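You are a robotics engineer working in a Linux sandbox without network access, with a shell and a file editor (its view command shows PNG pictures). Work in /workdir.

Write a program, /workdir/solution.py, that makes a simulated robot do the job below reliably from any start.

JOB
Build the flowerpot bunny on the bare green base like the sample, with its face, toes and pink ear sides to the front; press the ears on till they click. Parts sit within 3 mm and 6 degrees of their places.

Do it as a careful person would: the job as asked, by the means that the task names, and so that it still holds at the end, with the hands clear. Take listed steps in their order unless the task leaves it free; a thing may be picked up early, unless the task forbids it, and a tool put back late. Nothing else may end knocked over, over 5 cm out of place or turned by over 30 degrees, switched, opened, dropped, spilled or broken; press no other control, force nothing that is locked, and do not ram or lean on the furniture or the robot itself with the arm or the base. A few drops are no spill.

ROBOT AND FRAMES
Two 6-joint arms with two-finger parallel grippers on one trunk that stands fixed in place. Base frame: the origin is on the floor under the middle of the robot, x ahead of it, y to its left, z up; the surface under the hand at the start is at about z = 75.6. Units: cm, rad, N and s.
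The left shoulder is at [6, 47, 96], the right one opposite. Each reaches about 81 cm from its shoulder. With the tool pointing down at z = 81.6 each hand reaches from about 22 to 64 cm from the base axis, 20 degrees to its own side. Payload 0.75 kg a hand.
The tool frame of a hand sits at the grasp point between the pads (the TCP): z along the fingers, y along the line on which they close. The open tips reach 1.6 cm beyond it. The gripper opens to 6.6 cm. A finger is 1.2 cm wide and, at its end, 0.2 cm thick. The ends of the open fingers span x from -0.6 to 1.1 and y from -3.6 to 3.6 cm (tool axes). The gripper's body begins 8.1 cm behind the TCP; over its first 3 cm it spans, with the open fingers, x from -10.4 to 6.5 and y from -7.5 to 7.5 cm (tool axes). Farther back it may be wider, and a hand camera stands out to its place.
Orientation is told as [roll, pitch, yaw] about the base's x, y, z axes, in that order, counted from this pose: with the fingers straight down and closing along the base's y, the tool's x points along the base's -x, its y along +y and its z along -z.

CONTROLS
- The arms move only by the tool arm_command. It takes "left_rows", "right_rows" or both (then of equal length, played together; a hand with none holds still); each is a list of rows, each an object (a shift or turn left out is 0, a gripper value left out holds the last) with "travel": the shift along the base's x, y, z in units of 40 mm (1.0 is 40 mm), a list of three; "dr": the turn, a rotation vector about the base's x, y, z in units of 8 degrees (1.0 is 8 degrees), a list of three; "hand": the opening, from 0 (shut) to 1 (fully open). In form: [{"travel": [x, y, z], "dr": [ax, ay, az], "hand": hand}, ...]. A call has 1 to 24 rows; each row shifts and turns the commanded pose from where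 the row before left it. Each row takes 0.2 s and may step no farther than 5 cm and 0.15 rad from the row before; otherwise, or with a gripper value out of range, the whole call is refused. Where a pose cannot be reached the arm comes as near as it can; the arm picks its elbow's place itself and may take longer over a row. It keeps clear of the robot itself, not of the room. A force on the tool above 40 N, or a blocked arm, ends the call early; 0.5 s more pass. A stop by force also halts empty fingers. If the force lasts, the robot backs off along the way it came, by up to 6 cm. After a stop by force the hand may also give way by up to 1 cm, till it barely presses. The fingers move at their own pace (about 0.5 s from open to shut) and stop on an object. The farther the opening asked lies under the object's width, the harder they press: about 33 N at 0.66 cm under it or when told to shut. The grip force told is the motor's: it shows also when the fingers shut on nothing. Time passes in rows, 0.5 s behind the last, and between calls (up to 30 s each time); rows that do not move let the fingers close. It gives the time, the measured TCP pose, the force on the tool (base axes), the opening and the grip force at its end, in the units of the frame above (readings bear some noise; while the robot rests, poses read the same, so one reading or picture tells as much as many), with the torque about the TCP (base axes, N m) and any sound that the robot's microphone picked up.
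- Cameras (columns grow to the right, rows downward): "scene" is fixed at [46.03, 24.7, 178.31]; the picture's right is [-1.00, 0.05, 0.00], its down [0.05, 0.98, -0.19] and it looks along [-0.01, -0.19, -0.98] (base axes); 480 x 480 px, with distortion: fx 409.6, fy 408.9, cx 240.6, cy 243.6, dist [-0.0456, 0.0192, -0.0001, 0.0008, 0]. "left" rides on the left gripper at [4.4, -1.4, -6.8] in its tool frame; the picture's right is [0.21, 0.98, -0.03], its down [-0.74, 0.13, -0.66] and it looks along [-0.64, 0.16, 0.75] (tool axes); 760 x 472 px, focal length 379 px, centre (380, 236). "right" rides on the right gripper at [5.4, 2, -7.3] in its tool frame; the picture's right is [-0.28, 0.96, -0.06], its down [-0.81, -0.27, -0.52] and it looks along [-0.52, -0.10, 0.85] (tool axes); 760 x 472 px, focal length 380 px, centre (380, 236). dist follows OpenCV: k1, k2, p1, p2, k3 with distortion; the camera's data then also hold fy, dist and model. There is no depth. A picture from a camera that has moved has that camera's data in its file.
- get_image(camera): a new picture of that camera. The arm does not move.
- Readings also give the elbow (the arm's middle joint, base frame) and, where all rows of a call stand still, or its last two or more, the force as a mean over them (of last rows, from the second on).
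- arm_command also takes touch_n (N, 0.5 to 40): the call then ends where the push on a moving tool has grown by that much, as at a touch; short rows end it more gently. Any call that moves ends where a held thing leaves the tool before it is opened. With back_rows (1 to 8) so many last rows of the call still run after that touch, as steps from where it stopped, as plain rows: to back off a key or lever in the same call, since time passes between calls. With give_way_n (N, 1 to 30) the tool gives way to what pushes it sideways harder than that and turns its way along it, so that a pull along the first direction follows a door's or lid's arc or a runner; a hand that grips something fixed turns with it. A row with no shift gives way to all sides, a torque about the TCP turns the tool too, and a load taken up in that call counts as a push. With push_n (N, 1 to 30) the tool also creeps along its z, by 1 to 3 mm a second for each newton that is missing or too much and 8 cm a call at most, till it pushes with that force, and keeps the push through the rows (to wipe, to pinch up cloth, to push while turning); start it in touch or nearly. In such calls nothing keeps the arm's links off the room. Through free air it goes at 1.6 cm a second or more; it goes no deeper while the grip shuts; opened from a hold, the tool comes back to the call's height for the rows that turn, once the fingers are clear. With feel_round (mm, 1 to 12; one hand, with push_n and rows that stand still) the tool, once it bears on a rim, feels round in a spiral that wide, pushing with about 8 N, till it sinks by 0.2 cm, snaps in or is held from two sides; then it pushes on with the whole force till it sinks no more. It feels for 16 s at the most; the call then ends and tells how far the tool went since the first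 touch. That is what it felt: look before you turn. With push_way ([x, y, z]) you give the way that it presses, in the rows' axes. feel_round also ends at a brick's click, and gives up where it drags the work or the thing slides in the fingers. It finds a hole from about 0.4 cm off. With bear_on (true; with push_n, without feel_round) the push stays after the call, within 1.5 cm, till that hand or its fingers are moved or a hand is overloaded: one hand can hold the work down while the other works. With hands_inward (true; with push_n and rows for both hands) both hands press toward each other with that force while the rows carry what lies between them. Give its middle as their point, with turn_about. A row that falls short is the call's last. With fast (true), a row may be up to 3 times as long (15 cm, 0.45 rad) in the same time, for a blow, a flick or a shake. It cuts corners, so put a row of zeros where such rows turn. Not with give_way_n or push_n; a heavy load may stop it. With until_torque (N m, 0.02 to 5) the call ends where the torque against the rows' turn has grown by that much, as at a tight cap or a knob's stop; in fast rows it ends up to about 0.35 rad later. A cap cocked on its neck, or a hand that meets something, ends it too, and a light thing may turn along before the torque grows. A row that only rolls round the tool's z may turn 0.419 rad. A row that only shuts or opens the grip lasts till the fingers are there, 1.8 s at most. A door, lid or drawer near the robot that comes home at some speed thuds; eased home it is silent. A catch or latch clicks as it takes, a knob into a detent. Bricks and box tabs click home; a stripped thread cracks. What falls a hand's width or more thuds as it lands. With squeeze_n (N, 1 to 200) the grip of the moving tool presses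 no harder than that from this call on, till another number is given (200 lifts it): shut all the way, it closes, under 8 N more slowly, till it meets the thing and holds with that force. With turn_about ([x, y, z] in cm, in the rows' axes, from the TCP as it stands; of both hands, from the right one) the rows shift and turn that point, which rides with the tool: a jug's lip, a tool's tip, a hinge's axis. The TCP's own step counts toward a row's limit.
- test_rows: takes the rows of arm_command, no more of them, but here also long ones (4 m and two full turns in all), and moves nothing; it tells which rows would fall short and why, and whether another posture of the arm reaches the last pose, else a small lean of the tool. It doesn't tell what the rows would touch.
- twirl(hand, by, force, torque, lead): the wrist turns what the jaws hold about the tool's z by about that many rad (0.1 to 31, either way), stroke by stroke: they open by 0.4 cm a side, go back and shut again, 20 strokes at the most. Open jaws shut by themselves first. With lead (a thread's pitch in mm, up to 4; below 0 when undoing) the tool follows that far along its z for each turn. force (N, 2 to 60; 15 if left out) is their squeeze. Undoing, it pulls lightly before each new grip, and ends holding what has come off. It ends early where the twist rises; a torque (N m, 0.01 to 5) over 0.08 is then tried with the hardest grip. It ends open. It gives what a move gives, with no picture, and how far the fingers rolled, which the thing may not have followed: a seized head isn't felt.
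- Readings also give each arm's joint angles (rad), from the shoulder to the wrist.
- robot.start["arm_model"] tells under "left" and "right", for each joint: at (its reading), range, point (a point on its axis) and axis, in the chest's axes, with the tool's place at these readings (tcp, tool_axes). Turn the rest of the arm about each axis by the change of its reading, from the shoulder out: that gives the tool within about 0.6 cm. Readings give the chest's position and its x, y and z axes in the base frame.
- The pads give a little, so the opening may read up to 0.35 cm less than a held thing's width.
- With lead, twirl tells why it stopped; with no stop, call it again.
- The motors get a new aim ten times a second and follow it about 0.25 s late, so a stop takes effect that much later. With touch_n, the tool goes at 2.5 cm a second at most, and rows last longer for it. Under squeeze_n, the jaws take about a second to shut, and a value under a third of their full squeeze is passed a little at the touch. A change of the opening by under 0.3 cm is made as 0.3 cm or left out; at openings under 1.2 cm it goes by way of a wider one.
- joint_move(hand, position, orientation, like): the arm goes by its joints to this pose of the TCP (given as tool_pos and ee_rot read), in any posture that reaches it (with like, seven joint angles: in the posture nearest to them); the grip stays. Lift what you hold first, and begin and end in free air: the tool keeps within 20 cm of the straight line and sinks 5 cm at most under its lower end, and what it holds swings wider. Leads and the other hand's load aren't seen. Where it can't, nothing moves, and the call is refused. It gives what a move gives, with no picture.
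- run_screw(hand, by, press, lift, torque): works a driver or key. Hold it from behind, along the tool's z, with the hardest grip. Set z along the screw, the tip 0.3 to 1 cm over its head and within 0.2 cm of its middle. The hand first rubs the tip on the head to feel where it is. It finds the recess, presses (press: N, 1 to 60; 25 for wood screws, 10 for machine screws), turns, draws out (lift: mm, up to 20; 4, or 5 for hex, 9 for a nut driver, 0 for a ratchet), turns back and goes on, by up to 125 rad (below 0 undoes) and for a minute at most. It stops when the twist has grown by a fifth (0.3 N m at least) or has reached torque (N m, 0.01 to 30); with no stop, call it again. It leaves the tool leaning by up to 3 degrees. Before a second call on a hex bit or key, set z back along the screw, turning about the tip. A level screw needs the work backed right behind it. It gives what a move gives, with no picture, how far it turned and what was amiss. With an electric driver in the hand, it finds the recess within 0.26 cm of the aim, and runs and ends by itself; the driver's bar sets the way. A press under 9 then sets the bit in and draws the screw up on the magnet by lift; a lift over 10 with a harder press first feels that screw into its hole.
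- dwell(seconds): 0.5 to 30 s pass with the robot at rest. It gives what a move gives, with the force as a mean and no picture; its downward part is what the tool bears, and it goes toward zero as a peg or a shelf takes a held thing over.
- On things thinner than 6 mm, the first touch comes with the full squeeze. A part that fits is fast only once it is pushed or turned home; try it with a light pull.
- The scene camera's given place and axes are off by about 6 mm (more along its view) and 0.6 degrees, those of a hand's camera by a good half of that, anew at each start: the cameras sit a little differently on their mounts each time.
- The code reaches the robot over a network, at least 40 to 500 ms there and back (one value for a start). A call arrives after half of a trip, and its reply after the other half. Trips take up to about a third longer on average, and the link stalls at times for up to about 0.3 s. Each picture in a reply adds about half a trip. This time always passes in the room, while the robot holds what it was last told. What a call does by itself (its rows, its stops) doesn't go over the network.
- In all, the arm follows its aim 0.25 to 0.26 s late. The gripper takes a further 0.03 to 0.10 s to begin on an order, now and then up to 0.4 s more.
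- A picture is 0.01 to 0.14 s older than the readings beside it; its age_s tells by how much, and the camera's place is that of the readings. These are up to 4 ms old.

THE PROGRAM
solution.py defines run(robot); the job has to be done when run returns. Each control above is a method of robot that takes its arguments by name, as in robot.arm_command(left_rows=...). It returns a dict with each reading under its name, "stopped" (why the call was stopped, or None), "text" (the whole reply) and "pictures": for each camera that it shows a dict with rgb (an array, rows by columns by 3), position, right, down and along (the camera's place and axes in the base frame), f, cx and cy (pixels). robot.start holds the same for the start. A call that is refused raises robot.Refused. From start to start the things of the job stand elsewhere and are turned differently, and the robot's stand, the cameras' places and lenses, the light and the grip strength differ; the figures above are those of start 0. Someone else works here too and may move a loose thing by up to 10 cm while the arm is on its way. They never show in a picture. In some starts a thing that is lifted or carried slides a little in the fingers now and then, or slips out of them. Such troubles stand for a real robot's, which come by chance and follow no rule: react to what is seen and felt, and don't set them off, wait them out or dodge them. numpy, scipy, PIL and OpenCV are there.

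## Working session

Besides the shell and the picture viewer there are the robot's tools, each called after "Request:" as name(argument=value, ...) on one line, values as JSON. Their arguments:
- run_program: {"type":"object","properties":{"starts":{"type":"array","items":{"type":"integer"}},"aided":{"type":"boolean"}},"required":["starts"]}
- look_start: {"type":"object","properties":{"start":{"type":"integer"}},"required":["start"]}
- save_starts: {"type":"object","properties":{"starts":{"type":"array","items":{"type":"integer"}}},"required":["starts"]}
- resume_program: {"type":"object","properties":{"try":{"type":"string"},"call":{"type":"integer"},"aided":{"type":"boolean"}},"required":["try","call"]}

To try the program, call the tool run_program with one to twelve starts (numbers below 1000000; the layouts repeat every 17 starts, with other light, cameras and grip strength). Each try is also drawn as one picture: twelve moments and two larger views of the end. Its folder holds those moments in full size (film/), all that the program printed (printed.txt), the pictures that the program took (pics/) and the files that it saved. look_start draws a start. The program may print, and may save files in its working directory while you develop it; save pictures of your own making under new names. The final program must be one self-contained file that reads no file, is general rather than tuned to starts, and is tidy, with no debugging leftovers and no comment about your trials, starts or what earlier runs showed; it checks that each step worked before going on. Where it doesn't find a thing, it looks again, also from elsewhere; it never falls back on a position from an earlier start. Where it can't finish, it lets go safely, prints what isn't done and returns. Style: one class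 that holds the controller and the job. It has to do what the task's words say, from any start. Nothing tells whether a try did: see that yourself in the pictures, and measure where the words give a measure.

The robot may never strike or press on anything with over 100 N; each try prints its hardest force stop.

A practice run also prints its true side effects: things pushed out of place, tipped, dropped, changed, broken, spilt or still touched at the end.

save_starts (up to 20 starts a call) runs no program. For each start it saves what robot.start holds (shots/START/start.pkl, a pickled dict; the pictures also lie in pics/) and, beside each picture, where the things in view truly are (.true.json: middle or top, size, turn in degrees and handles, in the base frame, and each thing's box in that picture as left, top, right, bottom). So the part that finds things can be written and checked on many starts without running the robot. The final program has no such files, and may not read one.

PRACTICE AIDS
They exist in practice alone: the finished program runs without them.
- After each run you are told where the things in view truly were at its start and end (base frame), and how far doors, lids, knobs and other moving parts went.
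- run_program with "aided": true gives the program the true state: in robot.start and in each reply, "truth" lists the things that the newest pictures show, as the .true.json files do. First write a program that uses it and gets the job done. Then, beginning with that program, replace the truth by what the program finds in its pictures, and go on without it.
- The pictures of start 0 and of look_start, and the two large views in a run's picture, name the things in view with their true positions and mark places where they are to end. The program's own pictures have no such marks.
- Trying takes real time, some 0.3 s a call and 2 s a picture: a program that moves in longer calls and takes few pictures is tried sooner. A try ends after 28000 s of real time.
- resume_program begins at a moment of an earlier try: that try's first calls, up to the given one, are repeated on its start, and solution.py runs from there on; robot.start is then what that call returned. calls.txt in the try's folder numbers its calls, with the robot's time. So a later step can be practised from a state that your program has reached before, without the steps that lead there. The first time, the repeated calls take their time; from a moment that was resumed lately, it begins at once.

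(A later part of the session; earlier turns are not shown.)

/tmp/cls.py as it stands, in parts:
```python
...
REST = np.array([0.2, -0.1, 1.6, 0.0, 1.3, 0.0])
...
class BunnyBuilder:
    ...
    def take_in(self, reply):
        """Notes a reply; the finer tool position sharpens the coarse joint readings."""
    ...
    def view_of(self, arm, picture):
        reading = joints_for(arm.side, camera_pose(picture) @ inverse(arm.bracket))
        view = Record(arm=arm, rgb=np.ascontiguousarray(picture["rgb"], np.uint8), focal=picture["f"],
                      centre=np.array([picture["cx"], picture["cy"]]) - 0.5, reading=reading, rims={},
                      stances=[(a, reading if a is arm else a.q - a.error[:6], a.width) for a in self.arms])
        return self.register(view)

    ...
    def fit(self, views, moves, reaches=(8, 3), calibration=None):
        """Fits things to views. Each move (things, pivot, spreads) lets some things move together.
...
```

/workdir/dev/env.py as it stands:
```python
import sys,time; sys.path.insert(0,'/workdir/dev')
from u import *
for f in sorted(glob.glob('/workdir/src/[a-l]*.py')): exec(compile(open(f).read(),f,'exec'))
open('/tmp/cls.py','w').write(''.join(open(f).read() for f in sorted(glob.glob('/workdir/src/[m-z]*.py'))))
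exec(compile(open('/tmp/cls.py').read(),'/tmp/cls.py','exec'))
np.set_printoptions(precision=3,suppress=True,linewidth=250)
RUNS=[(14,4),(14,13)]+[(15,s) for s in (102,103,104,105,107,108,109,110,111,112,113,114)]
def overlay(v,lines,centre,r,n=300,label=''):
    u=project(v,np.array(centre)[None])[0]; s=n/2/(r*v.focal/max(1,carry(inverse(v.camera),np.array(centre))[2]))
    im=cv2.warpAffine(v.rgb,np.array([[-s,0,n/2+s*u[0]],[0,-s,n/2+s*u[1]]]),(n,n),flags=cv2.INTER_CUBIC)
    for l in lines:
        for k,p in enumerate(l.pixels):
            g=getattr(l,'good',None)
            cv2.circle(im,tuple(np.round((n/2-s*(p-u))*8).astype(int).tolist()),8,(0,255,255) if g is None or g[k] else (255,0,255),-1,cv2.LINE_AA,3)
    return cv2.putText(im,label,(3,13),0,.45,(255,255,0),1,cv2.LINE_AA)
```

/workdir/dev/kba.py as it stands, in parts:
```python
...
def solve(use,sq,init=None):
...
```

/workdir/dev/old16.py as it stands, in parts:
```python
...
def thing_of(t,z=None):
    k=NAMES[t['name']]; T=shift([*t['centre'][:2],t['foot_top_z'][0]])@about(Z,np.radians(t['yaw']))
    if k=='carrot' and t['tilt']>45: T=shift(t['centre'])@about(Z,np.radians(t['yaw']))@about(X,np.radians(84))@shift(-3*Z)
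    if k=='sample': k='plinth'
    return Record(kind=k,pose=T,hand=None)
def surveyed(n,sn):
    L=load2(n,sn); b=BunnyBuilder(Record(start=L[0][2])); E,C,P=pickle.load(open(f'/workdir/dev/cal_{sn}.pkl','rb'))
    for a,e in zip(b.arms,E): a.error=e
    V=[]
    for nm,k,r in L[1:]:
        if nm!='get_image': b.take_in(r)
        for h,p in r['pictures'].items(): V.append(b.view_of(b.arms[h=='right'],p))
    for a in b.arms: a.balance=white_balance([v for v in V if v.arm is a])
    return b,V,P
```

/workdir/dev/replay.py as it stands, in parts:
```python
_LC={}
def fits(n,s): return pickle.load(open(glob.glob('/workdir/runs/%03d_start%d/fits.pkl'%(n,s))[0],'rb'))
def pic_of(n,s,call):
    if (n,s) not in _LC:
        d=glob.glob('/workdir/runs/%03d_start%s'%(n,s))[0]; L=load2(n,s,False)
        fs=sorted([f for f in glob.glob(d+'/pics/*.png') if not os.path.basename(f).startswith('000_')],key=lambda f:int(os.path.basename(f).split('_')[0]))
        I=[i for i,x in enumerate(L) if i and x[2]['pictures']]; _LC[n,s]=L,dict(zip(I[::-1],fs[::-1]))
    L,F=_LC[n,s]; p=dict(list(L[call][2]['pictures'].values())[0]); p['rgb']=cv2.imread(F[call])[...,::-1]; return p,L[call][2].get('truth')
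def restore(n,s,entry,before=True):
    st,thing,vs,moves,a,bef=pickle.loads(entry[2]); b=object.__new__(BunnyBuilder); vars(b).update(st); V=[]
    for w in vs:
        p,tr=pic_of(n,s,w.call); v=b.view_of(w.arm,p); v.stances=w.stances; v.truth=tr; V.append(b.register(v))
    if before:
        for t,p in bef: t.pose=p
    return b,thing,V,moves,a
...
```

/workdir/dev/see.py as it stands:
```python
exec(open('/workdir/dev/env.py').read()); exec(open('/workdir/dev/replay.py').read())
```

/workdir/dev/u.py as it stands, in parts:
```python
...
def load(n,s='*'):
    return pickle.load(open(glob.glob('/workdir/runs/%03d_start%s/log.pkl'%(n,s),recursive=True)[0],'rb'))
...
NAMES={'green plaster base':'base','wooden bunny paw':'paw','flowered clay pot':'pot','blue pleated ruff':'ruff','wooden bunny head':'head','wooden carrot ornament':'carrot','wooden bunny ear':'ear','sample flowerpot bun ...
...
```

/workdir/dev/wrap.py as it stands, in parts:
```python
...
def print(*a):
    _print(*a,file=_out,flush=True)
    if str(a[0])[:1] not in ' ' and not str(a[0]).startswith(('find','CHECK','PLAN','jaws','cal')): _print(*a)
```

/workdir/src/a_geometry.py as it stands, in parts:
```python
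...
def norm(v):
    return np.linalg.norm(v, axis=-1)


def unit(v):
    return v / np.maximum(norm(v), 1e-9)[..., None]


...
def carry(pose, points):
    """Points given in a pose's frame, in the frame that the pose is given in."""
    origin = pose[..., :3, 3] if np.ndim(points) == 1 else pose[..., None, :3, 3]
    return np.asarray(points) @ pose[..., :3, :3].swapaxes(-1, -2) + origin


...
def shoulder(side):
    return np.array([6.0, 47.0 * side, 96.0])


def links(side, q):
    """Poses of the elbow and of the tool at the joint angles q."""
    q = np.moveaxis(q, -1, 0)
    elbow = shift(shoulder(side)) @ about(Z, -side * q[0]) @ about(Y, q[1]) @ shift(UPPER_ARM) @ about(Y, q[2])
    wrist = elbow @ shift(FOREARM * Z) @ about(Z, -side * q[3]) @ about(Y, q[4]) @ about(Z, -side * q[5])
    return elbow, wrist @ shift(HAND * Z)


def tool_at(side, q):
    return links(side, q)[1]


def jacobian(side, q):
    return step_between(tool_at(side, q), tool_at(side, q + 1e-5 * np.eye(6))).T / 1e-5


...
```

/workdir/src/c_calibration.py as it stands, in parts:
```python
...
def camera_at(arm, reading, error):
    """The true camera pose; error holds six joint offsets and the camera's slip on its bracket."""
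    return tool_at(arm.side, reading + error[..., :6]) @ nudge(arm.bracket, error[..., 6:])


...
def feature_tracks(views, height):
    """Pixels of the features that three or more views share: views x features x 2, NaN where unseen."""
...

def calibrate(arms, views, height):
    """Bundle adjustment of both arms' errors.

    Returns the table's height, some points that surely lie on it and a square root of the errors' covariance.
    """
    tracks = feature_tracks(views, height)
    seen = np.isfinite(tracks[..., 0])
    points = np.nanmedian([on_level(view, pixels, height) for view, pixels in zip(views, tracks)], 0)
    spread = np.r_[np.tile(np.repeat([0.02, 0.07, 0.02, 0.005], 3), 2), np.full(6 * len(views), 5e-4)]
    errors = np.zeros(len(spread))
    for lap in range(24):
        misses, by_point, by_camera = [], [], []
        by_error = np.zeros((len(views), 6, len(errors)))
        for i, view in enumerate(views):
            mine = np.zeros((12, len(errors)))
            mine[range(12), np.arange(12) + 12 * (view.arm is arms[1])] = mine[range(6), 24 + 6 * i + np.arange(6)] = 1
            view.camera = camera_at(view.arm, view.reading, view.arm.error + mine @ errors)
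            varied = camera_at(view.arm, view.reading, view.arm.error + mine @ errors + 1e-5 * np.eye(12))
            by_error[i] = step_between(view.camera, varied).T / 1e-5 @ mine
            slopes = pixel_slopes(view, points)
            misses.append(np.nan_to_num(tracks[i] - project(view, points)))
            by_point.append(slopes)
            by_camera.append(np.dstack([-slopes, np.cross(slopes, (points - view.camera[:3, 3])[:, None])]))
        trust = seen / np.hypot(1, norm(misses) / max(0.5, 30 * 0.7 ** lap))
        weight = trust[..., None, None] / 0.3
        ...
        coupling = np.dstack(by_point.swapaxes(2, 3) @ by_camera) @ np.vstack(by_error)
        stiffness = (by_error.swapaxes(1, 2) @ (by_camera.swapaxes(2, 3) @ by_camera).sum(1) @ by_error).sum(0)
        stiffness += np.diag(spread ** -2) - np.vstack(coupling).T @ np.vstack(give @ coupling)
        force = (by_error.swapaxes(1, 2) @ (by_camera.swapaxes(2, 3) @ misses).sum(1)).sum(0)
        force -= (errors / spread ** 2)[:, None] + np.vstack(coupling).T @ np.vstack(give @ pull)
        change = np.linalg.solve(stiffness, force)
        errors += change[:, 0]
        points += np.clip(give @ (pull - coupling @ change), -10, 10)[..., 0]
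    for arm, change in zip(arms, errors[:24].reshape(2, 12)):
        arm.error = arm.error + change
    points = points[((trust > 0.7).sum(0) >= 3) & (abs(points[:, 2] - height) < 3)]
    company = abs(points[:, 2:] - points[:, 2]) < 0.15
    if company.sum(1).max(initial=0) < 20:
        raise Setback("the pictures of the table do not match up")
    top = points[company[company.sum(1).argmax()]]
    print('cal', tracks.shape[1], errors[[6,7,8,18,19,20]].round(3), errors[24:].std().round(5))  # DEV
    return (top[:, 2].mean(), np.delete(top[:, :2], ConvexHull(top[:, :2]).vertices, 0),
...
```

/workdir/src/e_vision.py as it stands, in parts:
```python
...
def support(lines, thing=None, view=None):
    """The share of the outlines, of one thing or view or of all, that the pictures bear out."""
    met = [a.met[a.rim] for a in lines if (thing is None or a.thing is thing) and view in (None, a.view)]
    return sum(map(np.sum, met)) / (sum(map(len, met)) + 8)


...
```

View /workdir/v/a.png

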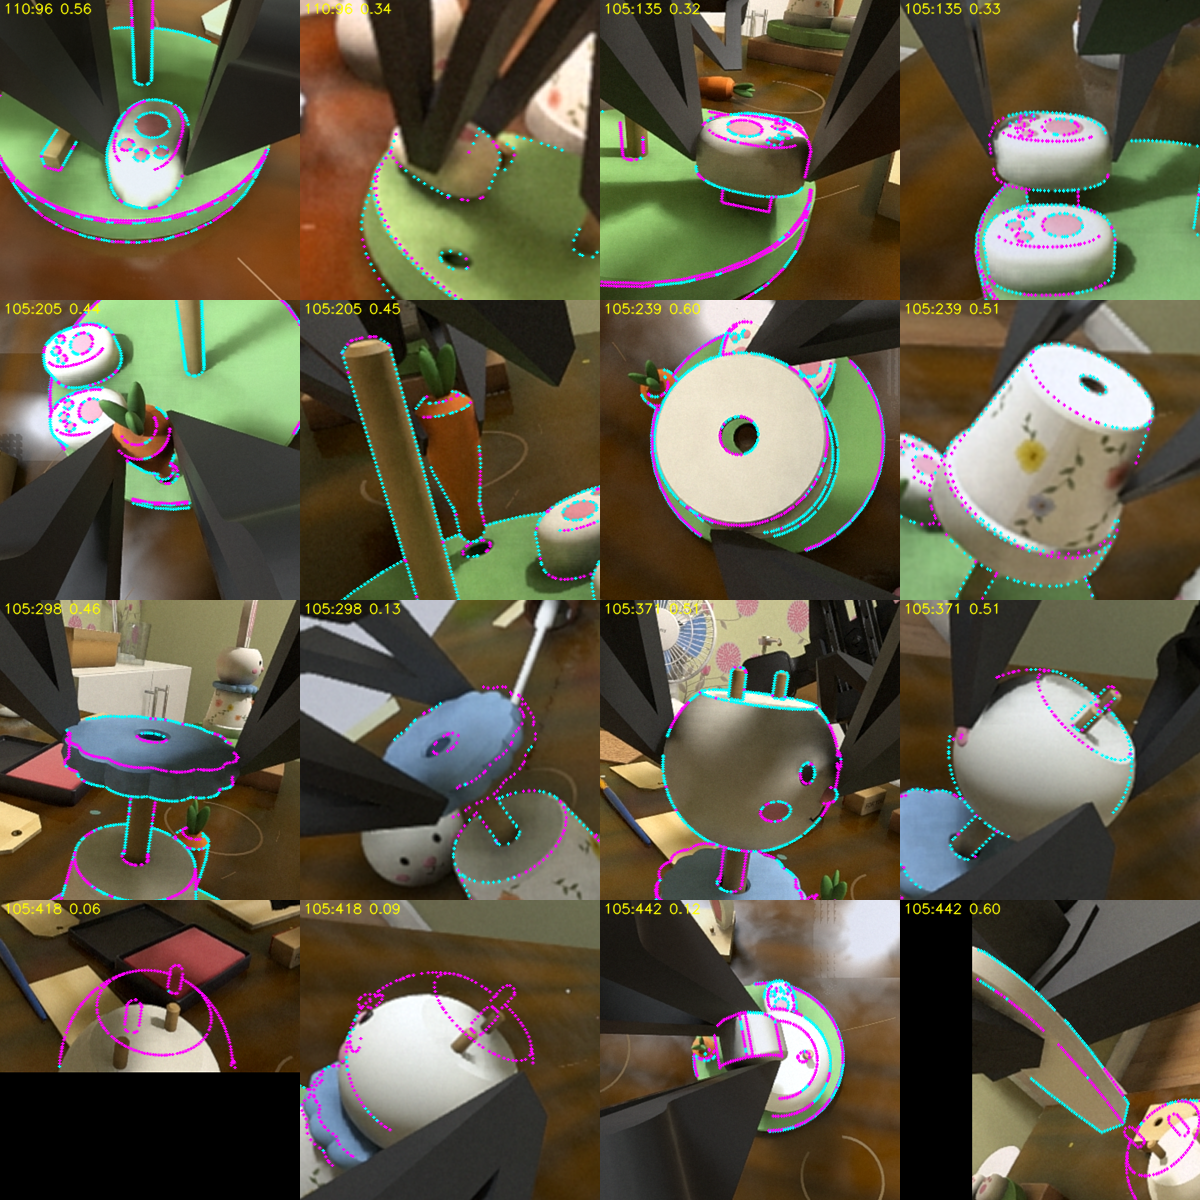

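```bash
cd /workdir && cat > /tmp/d.py <<'E'
exec(open('dev/env.py').read()); exec(open('dev/replay.py').read()); exec(open('dev/old16.py').read())
n,s=16,105
# single-view pose of the base or loose thing against the truth of the same picture
def gl(side,q):
    def h(q):
        e,t=links(side,q); return .35*e[...,2,3]+.6*carry(t,-20*Z)[...,2]+.3*t[...,2,3]
    return (h(q+1e-5*np.eye(6))-h(q))/1e-5
last=None
for e in fits(n,s):
    if e[1] not in('base','seated','confirm'): continue
    b,t,V,moves,a=restore(n,s,e,False)
    if e[1]!='confirm': t=b.things[0]
    for v in V:
        grp=[t]+[x for x in b.things if x.seat is not None and t.kind=='base']
        L=b.fit([v],[(grp,t.pose,[.3,.3,.3,.002,.002,.02*(t.kind!='pot')])],(16,6,3,3))
        tr=min([thing_of(x) for x in v.truth if NAMES.get(x['name'])==t.kind]+[Record(pose=np.eye(4))],key=lambda x:norm((x.pose-t.pose)[:3,3]))
        print(e[0],v.arm.name[0],t.kind[:4],'%.2f'%support(L),(t.pose-tr.pose)[:3,3].round(2),'sight',(t.pose-v.camera)[:3,3].round(),v.reading.round(1))
print(b.scale,b.table)
E
python3 /tmp/d.py | sort -k2,2 -s | sed 's/  */ /g; s/0\././g'
```

```text
1.040775132798416 77.16092730571086
71 l base .59 [-.57 -.34 .4 ] sight [ 22. -12. -16.] [ 1.5 .8 1.6 -1.6 1.4 .4]
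112 l base .54 [-.56 -.38 .41] sight [ 22. -12. -16.] [ 1.5 .8 1.6 -1.6 1.4 .4]
115 l paw .62 [-.34 -.39 .52] sight [ 7. -5. -1.] [ .4 .7 1.5 .3 .5 -.5]
117 l paw .56 [-.31 -.39 .51] sight [ 7. -5. -7.] [ .4 .7 1.5 .3 .5 -.5]
184 l base .63 [-.5 -.3 .62] sight [ 6. -9. -13.] [ .9 .8 1.1 .3 .8 -.6]
198 l base .65 [-.48 -.34 .58] sight [ -1. -12. -12.] [ .7 .9 1. .6 1.2 -1.8]
217 l base .62 [-.46 -.3 .62] sight [ -1. -12. -12.] [ .7 .9 1. .6 1.2 -1.8]
219 l pot .50 [-.48 -.32 .42] sight [ 2. -1. -19.] [ 1. .5 1.8 -.9 .8 -1.3]
222 l pot .51 [-.5 -.34 .39] sight [ 1. -1. -16.] [ 1. .5 1.8 -1. .8 -1.2]
273 l base .69 [-.44 -.29 .71] sight [ -2. -1. -23.] [.8 .8 1. .5 .8 2.3]
275 l ruff .56 [-.23 -.26 .25] sight [ 7. 7. -8.] [ .8 .6 1.8 -.9 .9 2.1]
279 l ruff .56 [-.21 -.26 .3 ] sight [ 7. 6. -5.] [ .8 .6 1.8 -1. .9 2.2]
348 l base .72 [-.47 -.48 .49] sight [ 1. -9. -18.] [ .8 .8 1. .5 .8 -.8]
350 l head .65 [-.47 -.44 .51] sight [ 9. -2. -12.] [ .9 .7 1.3 -.7 .6 1. ]
352 l head .57 [-.46 -.41 .53] sight [ 9. -2. -9.] [ .9 .8 1.3 -.7 .6 1.1]
418 l base .05 [-.11 -.37 .65] sight [ 6. -7. -2.] [ .9 .7 1.1 -.1 .7 .1]
433 l base .36 [-.46 -.35 .62] sight [-1. -1. -21.] [.5 1. .9 1.2 1.1 1.7]
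60 r paw .64 [-.54 -.1 .61] sight [ 1. -3. -14.] [.6 .5 1.6 .2 1. 1.4]
62 r paw .61 [-.52 -.11 .56] sight [ 1. -3. -11.] [.6 .6 1.6 .2 .9 1.4]
112 r base .66 [-.47 -.24 .54] sight [ -. 3. -16.] [ .9 .7 1.3 -.1 1.1 -2.5]
127 r base .56 [-.29 -.18 .63] sight [ . 13. -12.] [ .4 .9 1.1 .8 1.4 -.5]
184 r base .55 [-.27 -.14 .62] sight [ . 14. -12.] [ .4 .9 1.1 .8 1.4 -.5]
186 r carr .71 [-.52 -.27 .58] sight [12. -1. -9.] [ .8 .5 1.8 -.9 .5 1.3]
188 r carr .64 [-.46 -.28 .57] sight [12. -. -6.] [ .8 .6 1.8 -1. .4 1.4]
217 r base .60 [-.37 -.18 .63] sight [ -2. 7. -19.] [.5 .6 1.5 1. 1. 1.2]
230 r base .55 [-.19 -.18 .71] sight [-13. 2. -22.] [.2 .7 1.5 1.7 1.3 1.5]
273 r base .47 [-.2 -.17 .67] sight [-13. 2. -22.] [.2 .7 1.5 1.7 1.3 1.5]
288 r base .55 [-.49 -.34 .44] sight [ 13. 11. -21.] [ 1.1 .2 1.9 -1. .7 -.1]
348 r base .53 [-.55 -.43 .46] sight [ 13. 11. -21.] [ 1.1 .2 1.9 -1. .7 -.1]
363 r base .60 [-.26 -.21 .61] sight [ -4. 16. -21.] [ .3 .9 1.2 1.6 1.6 -.2]
418 r base .44 [-.2 -.29 .74] sight [ -4. 16. -2.] [ .3 .9 1.2 1.6 1.6 -.2]
421 r ear .33 [-.6 -.15 .17] sight [ -1. -. -19.] [.6 .3 1.9 .6 .9 1.2]
423 r ear .35 [-.63 -.1 .26] sight [ -1. -. -16.] [.6 .3 1.9 .6 .9 1.1]
```

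```bash
cd /workdir && cat > dev/flex.py <<'E'
exec(open('dev/env.py').read()); exec(open('dev/replay.py').read()); exec(open('dev/old16.py').read())
def gl(side,q):
    def h(q):
        e,t=links(side,q); return .35*e[...,2,3]+.6*carry(t,-20*Z)[...,2]+.3*t[...,2,3]
    return (h(q+1e-5*np.eye(6))-h(q))/1e-5
src=open('src/c_calibration.py').read(); src=src[src.index('def calibrate'):]
src=src.replace('calibrate(arms, views, height)','cal2(arms, views, height, tracks, feats, sp)').replace('    tracks = feature_tracks(views, height)\n','').replace('5e-4)]','5e-4), sp]')
src=src.replace('            view.camera = camera_at(','            mine[:6,len(errors)-len(sp):]=feats(view)\n            view.camera = camera_at(')
src=src[:src.index('    for arm, change in zip')]+'    return errors,np.sqrt(np.diag(np.linalg.inv(stiffness))),((errors/spread)**2).sum(),(misses**2).sum()\n'
exec(src)
def allviews(n,s):
    F=fits(n,s); b=restore(n,s,F[0])[0]; L=_LC[n,s][0]; V=[]; lastq={}
    for i,(nm,k,r) in enumerate(L):
        if i==0: continue
        if nm!='get_image':
            q0=[a.q for a in b.arms]; b.take_in(r)
            for a,q in zip(b.arms,q0): a.heading=np.where(abs(a.q-q)>.004,np.sign(a.q-q),a.heading)
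            continue
        a=b.arms[k['camera']=='right']
        if a.name in lastq and norm(lastq[a.name]-a.q)<.15: continue
        lastq[a.name]=a.q; v=b.view_of(a,pic_of(n,s,i)[0]); v.heading=a.heading; V.append(v)
    return b,V
if len(sys.argv)>1:
  for n,s in eval(sys.argv[1]):
    b,V=allviews(n,s); tr=feature_tracks(V,b.table); print(len(V),tr.shape,np.isfinite(tr[...,0]).sum(1))
    for name,f,sp in [('none',lambda v:np.zeros((6,0)),[]),('flex',lambda v:np.diag(gl(v.arm.side,v.reading))[:,1:5],[3e-4]*4),('gain',lambda v:np.diag(v.reading-REST),[.01]*6),('lash',lambda v:np.diag(v.heading),[.003]*6)]:
        e,sd,c1,c2=cal2(b.arms,V,b.table,tr,f,sp); k=len(e)-len(sp)
        print(name,'prior %.0f data %.0f'%(c1,c2),e[k:]*1e3,sd[k:]*1e3,'view noise',e[24:k].reshape(-1,6).std(0)*1e3); print('    offs',(e[:6]*1e3).round(1),(e[12:18]*1e3).round(1),(sd[:6]*1e3).round(1))
E
python3 dev/flex.py "[(16,105)]"
```

```text
54 (54, 553, 2) [ 39  19  65  41  95 180 114 156 157 101  88  56  30  52  33  57  81  39 115 108 115 133  70  81  30  23   0   0   0   3   0   0  20  23  22  28   0   0   2   0   9  20   9   0   0  46  45  76  15   0  32   0   0   1]
none prior 205 data 2421 [] [] view noise [0.323 0.388 0.459 0.572 0.29  0.224]
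    offs [ 1.1  0.6 -2.3 -1.4 -0.3  0.5] [-1.1 -2.7  1.9 -1.1  0.2 -0.8] [0.3 0.7 0.8 0.4 0.4 3. ]
flex prior 161 data 2426 [-0.098  0.137  0.161 -0.094] [0.017 0.091 0.076 0.108] view noise [0.323 0.34  0.362 0.514 0.25  0.211]
    offs [ 0.5 -6.2  2.7 -2.2 -0.3  0.3] [-0.8 -7.7  4.9 -1.6  0.3 -0.6] [0.4 1.3 2.8 0.4 0.4 3. ]
gain prior 154 data 2417 [-0.041  0.608 -3.88   0.356 -0.66  -0.151] [0.579 0.768 0.767 0.377 0.453 0.12 ] view noise [0.294 0.362 0.35  0.514 0.209 0.23 ]
    offs [ 0.8 -2.1 -1.1 -1.8 -0.8  0.1] [-0.3 -3.2  0.8 -1.5 -0.2 -0.4] [0.5 1.  0.9 0.4 0.5 3. ]
lash prior 185 data 2422 [-0.339  0.2   -0.274  0.194 -0.074 -0.054] [0.117 0.125 0.158 0.135 0.156 0.161] view noise [0.293 0.379 0.413 0.556 0.267 0.215]
    offs [ 0.9  0.7 -1.9 -1.2 -0.9  0.5] [-1.4 -2.7  2.1 -1.  -0.2 -1.1] [0.4 0.7 0.8 0.4 0.4 3. ]
```

```bash
cd /workdir && cat > /tmp/d.py <<'E'
import sys; arg=sys.argv.pop(); exec(open('dev/flex.py').read())
out=[]
for n,s in eval(arg):
    b,V=pickle.load(open(f'/tmp/stock_{s}.pkl','rb')); tr=feature_tracks(V,b.table)
    for v,w in zip(V,[None]+V): v.heading=np.sign(v.reading-(w.reading if w and w.arm is v.arm else REST))
    o=[]
    for name,f,sp in [('flex',lambda v:np.diag(gl(v.arm.side,v.reading))[:,1:5],[1e-3]*4),('gain',lambda v:np.diag(v.reading-REST),[.01]*6),('lash',lambda v:np.diag(v.heading),[.003]*6)]:
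        e,sd,c1,c2=cal2(b.arms,V,b.table,tr,f,sp); k=len(e)-len(sp); o.append((e[k:]*1e3,sd[k:]*1e3))
    print(s,*[x[0].round(2) for x in o],flush=True)
print('sd',*[x[1].round(2) for x in o])
E
(OMP_NUM_THREADS=1 python3 /tmp/d.py "RUNS[0::2]" > /tmp/o1 2>&1 & OMP_NUM_THREADS=1 python3 /tmp/d.py "RUNS[1::2]"; wait; cat /tmp/o1)
```

```text
13 [-0.01 -0.27 -0.1   0.27] [ 0.61  1.89  1.63 -0.47  0.47  0.09] [-0.11 -0.17  0.12 -0.09  0.15 -0.12]
103 [ 0.01 -0.08 -0.15  0.07] [-0.98  2.41  2.57 -0.65  0.47 -0.04] [-0.02  0.71  0.85 -0.16  0.22  0.06]
105 [-0.06  0.13  0.26 -0.02] [-0.31 -2.43 -4.58  1.06  0.02  0.14] [-0.09 -0.18 -0.82  0.24 -0.37  0.37]
108 [-0.03  0.17  0.04 -0.26] [ 0.75 -1.48 -3.1   0.09 -0.85  0.2 ] [-0.02 -0.02 -0.55  0.08 -0.34  0.02]
110 [ 0.01 -0.22 -0.18  0.12] [ 0.32  2.34  3.16 -0.9   0.09  0.08] [-0.1  -0.    0.41 -0.27  0.14 -0.03]
112 [ 0.07 -0.28 -0.21  0.1 ] [-0.39 -0.62  2.47 -0.94 -0.12 -0.1 ] [-0.16 -0.3   0.34 -0.16  0.16 -0.04]
114 [ 0.02 -0.3  -0.27  0.12] [-0.7   1.13  2.12 -1.24 -0.17 -0.06] [-0.02  0.18  0.57 -0.39  0.19  0.11]
sd [0.02 0.13 0.08 0.15] [0.62 1.23 0.93 0.43 0.54 0.16] [0.14 0.18 0.21 0.15 0.18 0.18]
4 [ 0.   -0.05 -0.06  0.08] [-0.35 -1.17 -0.96 -0.46  0.11  0.11] [-0.01  0.06 -0.03 -0.06  0.11  0.16]
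102 [ 0.04 -0.27 -0.12  0.24] [ 0.49 -0.81  0.83 -0.49  0.29  0.02] [-0.1  -0.01  0.31 -0.08  0.26  0.12]
104 [ 0.01  0.29  0.14 -0.34] [ 0.25 -2.8  -3.05  0.61 -1.    0.  ] [-0.18 -0.38 -0.79  0.06 -0.57 -0.24]
107 [-0.01 -0.1  -0.02  0.05] [ 0.72  1.24  0.61 -0.01 -0.09 -0.19] [-0.15  0.13  0.23 -0.09  0.23 -0.04]
109 [ 0.02 -0.12  0.09  0.06] [-0.05 -1.93 -1.21  0.55 -0.08 -0.12] [-0.   -0.16 -0.12  0.12 -0.01  0.03]
111 [ 0.02 -0.12 -0.18  0.09] [ 0.33  0.03  0.51 -0.98  0.1   0.09] [-0.09 -0.01  0.16 -0.29  0.32  0.1 ]
113 [ 0.02 -0.02 -0.4  -0.11] [ 0.54 -1.42 -0.65 -1.98 -0.67 -0.29] [-0.15 -0.59 -0.59 -0.77 -0.25 -0.37]
sd [0.02 0.13 0.08 0.14] [0.58 1.19 0.91 0.42 0.52 0.14] [0.15 0.18 0.21 0.14 0.17 0.18]
```

```bash
cd /workdir && cat > /tmp/d.py <<'E'
import sys; arg=sys.argv.pop(); exec(open('dev/flex.py').read())
def perarm(f): return lambda v:np.hstack([f(v)*(v.arm.side>0),f(v)*(v.arm.side<0)])
def asq(v,steps): return np.linalg.solve(jacobian(v.arm.side,v.reading),np.transpose(steps))
def lens(v):
    e,t=links(v.arm.side,v.reading); return asq(v,np.c_[[unit(e[:3,3]-shoulder(v.arm.side)),e[:3,2],t[:3,2]],np.zeros((3,3))])
def tiltb(v):
    t=tool_at(v.arm.side,v.reading)[:3,3]-shoulder(v.arm.side); return asq(v,[np.r_[np.cross(w,t),w] for w in (X,Y)])
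def mount(v):
    t=tool_at(v.arm.side,v.reading); return asq(v,np.c_[t[:3,:3].T,np.zeros((3,3))])
M=[('none',lambda v:np.zeros((6,0)),[]),('flex',perarm(lambda v:np.diag(gl(v.arm.side,v.reading))[:,1:5]),[3e-4]*8),('gain',perarm(lambda v:np.diag(v.reading-REST)),[.005]*12),('lash',perarm(lambda v:np.diag(v.heading)),[.002]*12),
 ('len',perarm(lens),[.2]*6),('tilt',perarm(tiltb),[.01]*4),('mount',perarm(mount),[.3]*6),('shoulder',lambda v:asq(v,np.eye(3,6))*v.arm.side,[.2]*3)]
for s in eval(arg):
    if s==105: b,V=allviews(16,105)
    else:
        b,V=pickle.load(open(f'/tmp/stock_{s}.pkl','rb'))
        for v,w in zip(V,[None]+V): v.heading=np.sign(v.reading-(w.reading if w and w.arm is v.arm else REST))
    tr=feature_tracks(V,b.table); o=[]; best=(1e9,)
    for name,f,sp in M:
        e,sd,c1,c2=cal2(b.arms,V,b.table,tr,f,sp); k=len(e)-len(sp); o.append('%s %.0f'%(name,c1)); best=min(best,(c1,name,e[k:]))
    for k in (.997,1.003/.997):
        for v in V: v.focal*=k
        o.append('f %.0f'%cal2(b.arms,V,b.table,tr,*M[0][1:])[2])
    print(s,*o,best[1:],flush=True)
E
(OMP_NUM_THREADS=1 python3 /tmp/d.py "[105,113]" > /tmp/o1 2>&1 & OMP_NUM_THREADS=1 python3 /tmp/d.py "[104,114,103]"; wait; cat /tmp/o1)
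```

```text
104 none 45 flex 44 gain 39 lash 37 len 36 tilt 31 mount 45 shoulder 42 f 66 f 73 ('tilt', array([-0.004, -0.002,  0.001,  0.003]))
114 none 41 flex 36 gain 34 lash 33 len 27 tilt 31 mount 41 shoulder 35 f 56 f 76 ('len', array([ 0.029,  0.089, -0.015,  0.072,  0.187,  0.023]))
103 none 70 flex 65 gain 62 lash 64 len 49 tilt 33 mount 68 shoulder 63 f 95 f 93 ('tilt', array([ 0.008,  0.002,  0.002, -0.007]))
105 none 205 flex 140 gain 122 lash 178 len 124 tilt 87 mount 200 shoulder 136 f 206 f 250 ('tilt', array([-0.004, -0.003,  0.   ,  0.01 ]))
113 none 290 flex 254 gain 225 lash 241 len 256 tilt 200 mount 287 shoulder 279 f 295 f 332 ('tilt', array([ 0.   , -0.003, -0.003,  0.008]))
```

```bash
cd /workdir && wc -l src/*.py && cat src/a_geometry.py src/c_calibration.py
```

```text
  131 src/a_geometry.py
  122 src/c_calibration.py
   95 src/d_models.py
  222 src/e_vision.py
   51 src/f_grips.py
  102 src/m_motion.py
  104 src/n_seeing.py
  140 src/o_survey.py
  143 src/p_planning.py
  160 src/r_job.py
 1270 total
"""Builds the flowerpot bunny on its green base with two soft arms and their hand cameras.

Lengths are in cm and angles in rad. A pose is a 4 x 4 matrix; most helpers also take stacks of them.
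"""
import itertools
from types import SimpleNamespace as Record

import cv2
import numpy as np
from scipy import ndimage, sparse
from scipy.sparse.csgraph import connected_components
from scipy.spatial import ConvexHull
from scipy.spatial.transform import Rotation

# ---------------------------------------------------------------- poses

X, Y, Z = np.eye(3)


def norm(v):
    return np.linalg.norm(v, axis=-1)


def unit(v):
    return v / np.maximum(norm(v), 1e-9)[..., None]


def shift(p):
    p = np.asarray(p, float)
    pose = np.tile(np.eye(4), p.shape[:-1] + (1, 1))
    pose[..., :3, 3] = p
    return pose


def turn(v):
    v = np.asarray(v, float)
    pose = shift(0 * v)
    pose[..., :3, :3] = Rotation.from_rotvec(v.reshape(-1, 3)).as_matrix().reshape(v.shape + (3,))
    return pose


def about(axis, angle):
    return turn(np.multiply.outer(angle, axis))


def turn_of(pose):
    return Rotation.from_matrix(pose[..., :3, :3]).as_rotvec()


def inverse(pose):
    back = shift(0 * pose[..., :3, 3])
    back[..., :3, :3] = pose[..., :3, :3].swapaxes(-1, -2)
    return back @ shift(-pose[..., :3, 3])


def carry(pose, points):
    """Points given in a pose's frame, in the frame that the pose is given in."""
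    origin = pose[..., :3, 3] if np.ndim(points) == 1 else pose[..., None, :3, 3]
    return np.asarray(points) @ pose[..., :3, :3].swapaxes(-1, -2) + origin


def nudge(pose, step):
    """The pose shifted by step[:3] and turned about its own origin by step[3:]."""
    step = np.asarray(step, float)
    moved = turn(step[..., 3:]) @ pose
    moved[..., :3, 3] = pose[..., :3, 3] + step[..., :3]
    return moved


def step_between(a, b):
    return np.concatenate([b[..., :3, 3] - a[..., :3, 3], turn_of(b @ inverse(a))], -1)


def frame(axes, origin):
    pose = shift(origin)
    pose[:3, :3] = Rotation.from_matrix(np.transpose(axes)).as_matrix()
    return pose


def grid(*ranges):
    return np.stack(np.meshgrid(*ranges, indexing="ij"), -1).reshape(-1, len(ranges))


# ---------------------------------------------------------------- the arms

SIDES = {"left": 1, "right": -1}
UPPER_ARM, FOREARM, HAND = np.array([5.955, 0, 30]), 30.0, 19.974
JOINTS = [0, 1, 3, 4, 5, 6]
FINGERS_DOWN = about(Y, np.pi)


def shoulder(side):
    return np.array([6.0, 47.0 * side, 96.0])


def links(side, q):
    """Poses of the elbow and of the tool at the joint angles q."""
    q = np.moveaxis(q, -1, 0)
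    elbow = shift(shoulder(side)) @ about(Z, -side * q[0]) @ about(Y, q[1]) @ shift(UPPER_ARM) @ about(Y, q[2])
    wrist = elbow @ shift(FOREARM * Z) @ about(Z, -side * q[3]) @ about(Y, q[4]) @ about(Z, -side * q[5])
    return elbow, wrist @ shift(HAND * Z)


def tool_at(side, q):
    return links(side, q)[1]


def jacobian(side, q):
    return step_between(tool_at(side, q), tool_at(side, q + 1e-5 * np.eye(6))).T / 1e-5


def joints_for(side, tool):
    """Joint angles, elbow up, for a tool pose; out of reach the arm comes out stretched."""
    wrist = tool[..., :3, 3] - HAND * tool[..., :3, 2] - shoulder(side)
    upper, crook = norm(UPPER_ARM), np.arctan2(UPPER_ARM[0], UPPER_ARM[2])
    bend = np.arccos(np.clip((norm(wrist) ** 2 - upper ** 2 - FOREARM ** 2) / (2 * upper * FOREARM), -1, 1))
    swing = np.arctan2(wrist[..., 1], wrist[..., 0])
    lean = (np.arctan2(norm(wrist[..., :2]), wrist[..., 2]) - crook
            - np.arctan2(FOREARM * np.sin(bend), upper + FOREARM * np.cos(bend)))
    rest = about(Y, -lean - bend - crook) @ about(Z, -swing) @ tool
    return np.stack([-side * swing, lean, bend + crook, -side * np.arctan2(rest[..., 1, 2], rest[..., 0, 2]),
                     np.arccos(np.clip(rest[..., 2, 2], -1, 1)),
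                     -side * np.arctan2(rest[..., 2, 1], -rest[..., 2, 0])], -1)



def joint_steps(side, start, goal, stride):
    """Even steps through joint space, each moving the tool by a stride at most."""
    tools = tool_at(side, np.linspace(start, goal, 9))
    steps = 8 * step_between(tools[:-1], tools[1:])
    return np.linspace(start, goal, int(max(norm(steps[:, :3]).max() / stride, norm(steps[:, 3:]).max() / 0.14)) + 2)[1:]

# ---------------------------------------------------------------- calibration

def camera_pose(picture):
    return frame([picture["right"], picture["down"], picture["along"]], picture["position"])


def camera_at(arm, reading, error):
    """The true camera pose; error holds six joint offsets and the camera's slip on its bracket."""
    return tool_at(arm.side, reading + error[..., :6]) @ nudge(arm.bracket, error[..., 6:])


def project(view, points):
    local = carry(inverse(view.camera), points)
    return view.focal * local[..., :2] / np.maximum(local[..., 2:], 1e-3) + view.centre


def pixel_slopes(view, points):
    """How the pixels of points move as the points move: a 2 x 3 matrix for each."""
    local = carry(inverse(view.camera), points)
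    depth = np.maximum(local[:, 2, None, None], 0.5)
    axes = view.camera[:3, :3].T
    return view.focal / depth * (axes[:2] - local[:, :2, None] / depth * axes[2])


def on_level(view, pixels, height):
    """Where the rays through pixels meet a level plane."""
    rays = np.c_[(pixels - view.centre) / view.focal, np.ones(len(pixels))] @ view.camera[:3, :3].T
    return view.camera[:3, 3] + rays * (height - view.camera[2, 3]) / rays[:, 2:]


def table_features(view, height):
    """Pixels and descriptors of features, taken from the picture as it would look from straight above."""
    fine = 14
    chart = np.array([[1 / fine, 0, 20], [0, -1 / fine, 60], [0, 0, height], [0, 0, 1]])
    lens = np.array([[view.focal, 0, view.centre[0]], [0, view.focal, view.centre[1]], [0, 0, 1]])
    warp = lens @ inverse(view.camera)[:3] @ chart
    size = (70 * fine, 120 * fine)
    grey = cv2.GaussianBlur(cv2.cvtColor(view.rgb, cv2.COLOR_RGB2GRAY), (0, 0), 0.7)
    flat = cv2.warpPerspective(grey, warp, size, flags=cv2.WARP_INVERSE_MAP | cv2.INTER_LINEAR,
                               borderMode=cv2.BORDER_REPLICATE)
    usable = cv2.erode(view.free, np.ones((15, 15)), borderValue=0)
    usable = cv2.warpPerspective(usable, warp, size, flags=cv2.WARP_INVERSE_MAP)
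    spots, looks = cv2.SIFT_create(4000, contrastThreshold=0.01).detectAndCompute(flat, usable)
    if not spots:
        return np.zeros((0, 2)), np.zeros((0, 128))
    pixels = np.array([(*spot.pt, 1) for spot in spots]) @ warp.T
    keep = (pixels[:, 2] > 0) & np.array([spot.size < 14 for spot in spots])
    return pixels[keep, :2] / pixels[keep, 2:], unit(np.sqrt(looks[keep]))


def feature_tracks(views, height):
    """Pixels of the features that three or more views share: views x features x 2, NaN where unseen."""
    pixels, looks = zip(*[table_features(view, height) for view in views])
    places = [on_level(view, spots, height) for view, spots in zip(views, pixels)]
    first = np.cumsum([0, *map(len, pixels)])
    pairs = []
    for a, b in itertools.combinations([i for i, spots in enumerate(pixels) if len(spots) > 20], 2):
        unlike = 1 - looks[a] @ looks[b].T
        best, (least, second) = unlike.argmin(1), np.partition(unlike, 1)[:, :2].T
        here = np.flatnonzero((least < 0.65 * second) & (norm(places[a] - places[b][best]) < 12))
        here = here[unlike[:, best[here]].argmin(0) == here]
        if len(here) >= 14:
            rays = [(pixels[i][k] - views[i].centre) / views[i].focal for i, k in ((a, here), (b, best[here]))]
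            agree = cv2.findEssentialMat(*rays, np.eye(3), cv2.RANSAC, 0.999, 1 / views[a].focal)[1]
            if agree is not None and np.count_nonzero(agree) >= 12:
                pairs += [(first[a] + k, first[b] + best[k]) for k in here[agree.ravel() > 0]]
    graph = sparse.coo_matrix((np.ones(len(pairs)), np.reshape(pairs, (-1, 2)).T), shape=(first[-1],) * 2)
    count, track = connected_components(graph, directed=False)
    tracks = np.full((len(views), count, 2), np.nan)
    tracks[np.repeat(range(len(views)), np.diff(first)), track] = np.vstack(pixels)
    sightings = np.isfinite(tracks[..., 0]).sum(0)
    return tracks[:, (sightings >= 3) & (sightings > 0.8 * np.bincount(track))]


def calibrate(arms, views, height):
    """Bundle adjustment of both arms' errors.

    Returns the table's height, some points that surely lie on it and a square root of the errors' covariance.
    """
    tracks = feature_tracks(views, height)
    seen = np.isfinite(tracks[..., 0])
    points = np.nanmedian([on_level(view, pixels, height) for view, pixels in zip(views, tracks)], 0)
    spread = np.r_[np.tile(np.repeat([0.02, 0.07, 0.02, 0.005], 3), 2), np.full(6 * len(views), 5e-4)]
    errors = np.zeros(len(spread))
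    for lap in range(24):
        misses, by_point, by_camera = [], [], []
        by_error = np.zeros((len(views), 6, len(errors)))
        for i, view in enumerate(views):
            mine = np.zeros((12, len(errors)))
            mine[range(12), np.arange(12) + 12 * (view.arm is arms[1])] = mine[range(6), 24 + 6 * i + np.arange(6)] = 1
            view.camera = camera_at(view.arm, view.reading, view.arm.error + mine @ errors)
            varied = camera_at(view.arm, view.reading, view.arm.error + mine @ errors + 1e-5 * np.eye(12))
            by_error[i] = step_between(view.camera, varied).T / 1e-5 @ mine
            slopes = pixel_slopes(view, points)
            misses.append(np.nan_to_num(tracks[i] - project(view, points)))
            by_point.append(slopes)
            by_camera.append(np.dstack([-slopes, np.cross(slopes, (points - view.camera[:3, 3])[:, None])]))
        trust = seen / np.hypot(1, norm(misses) / max(0.5, 30 * 0.7 ** lap))
        weight = trust[..., None, None] / 0.3
        misses, by_point, by_camera = weight * np.expand_dims(misses, 3), weight * by_point, weight * by_camera
        level = 1.0 if lap < 4 else 0.0
        give = np.linalg.inv((by_point.swapaxes(2, 3) @ by_point).sum(0) + np.diag([0.01, 0.01, 0.01 + level]))
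        pull = (by_point.swapaxes(2, 3) @ misses).sum(0) + level * ((height - points) * Z)[..., None]
        coupling = np.dstack(by_point.swapaxes(2, 3) @ by_camera) @ np.vstack(by_error)
        stiffness = (by_error.swapaxes(1, 2) @ (by_camera.swapaxes(2, 3) @ by_camera).sum(1) @ by_error).sum(0)
        stiffness += np.diag(spread ** -2) - np.vstack(coupling).T @ np.vstack(give @ coupling)
        force = (by_error.swapaxes(1, 2) @ (by_camera.swapaxes(2, 3) @ misses).sum(1)).sum(0)
        force -= (errors / spread ** 2)[:, None] + np.vstack(coupling).T @ np.vstack(give @ pull)
        change = np.linalg.solve(stiffness, force)
        errors += change[:, 0]
        points += np.clip(give @ (pull - coupling @ change), -10, 10)[..., 0]
    for arm, change in zip(arms, errors[:24].reshape(2, 12)):
        arm.error = arm.error + change
    points = points[((trust > 0.7).sum(0) >= 3) & (abs(points[:, 2] - height) < 3)]
    company = abs(points[:, 2:] - points[:, 2]) < 0.15
    if company.sum(1).max(initial=0) < 20:
        raise Setback("the pictures of the table do not match up")
    top = points[company[company.sum(1).argmax()]]
    print('cal', tracks.shape[1], errors[[6,7,8,18,19,20]].round(3), errors[24:].std().round(5))  # DEV
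    return (top[:, 2].mean(), np.delete(top[:, :2], ConvexHull(top[:, :2]).vertices, 0),
            np.linalg.cholesky(np.linalg.inv(stiffness)[:24, :24]))
```

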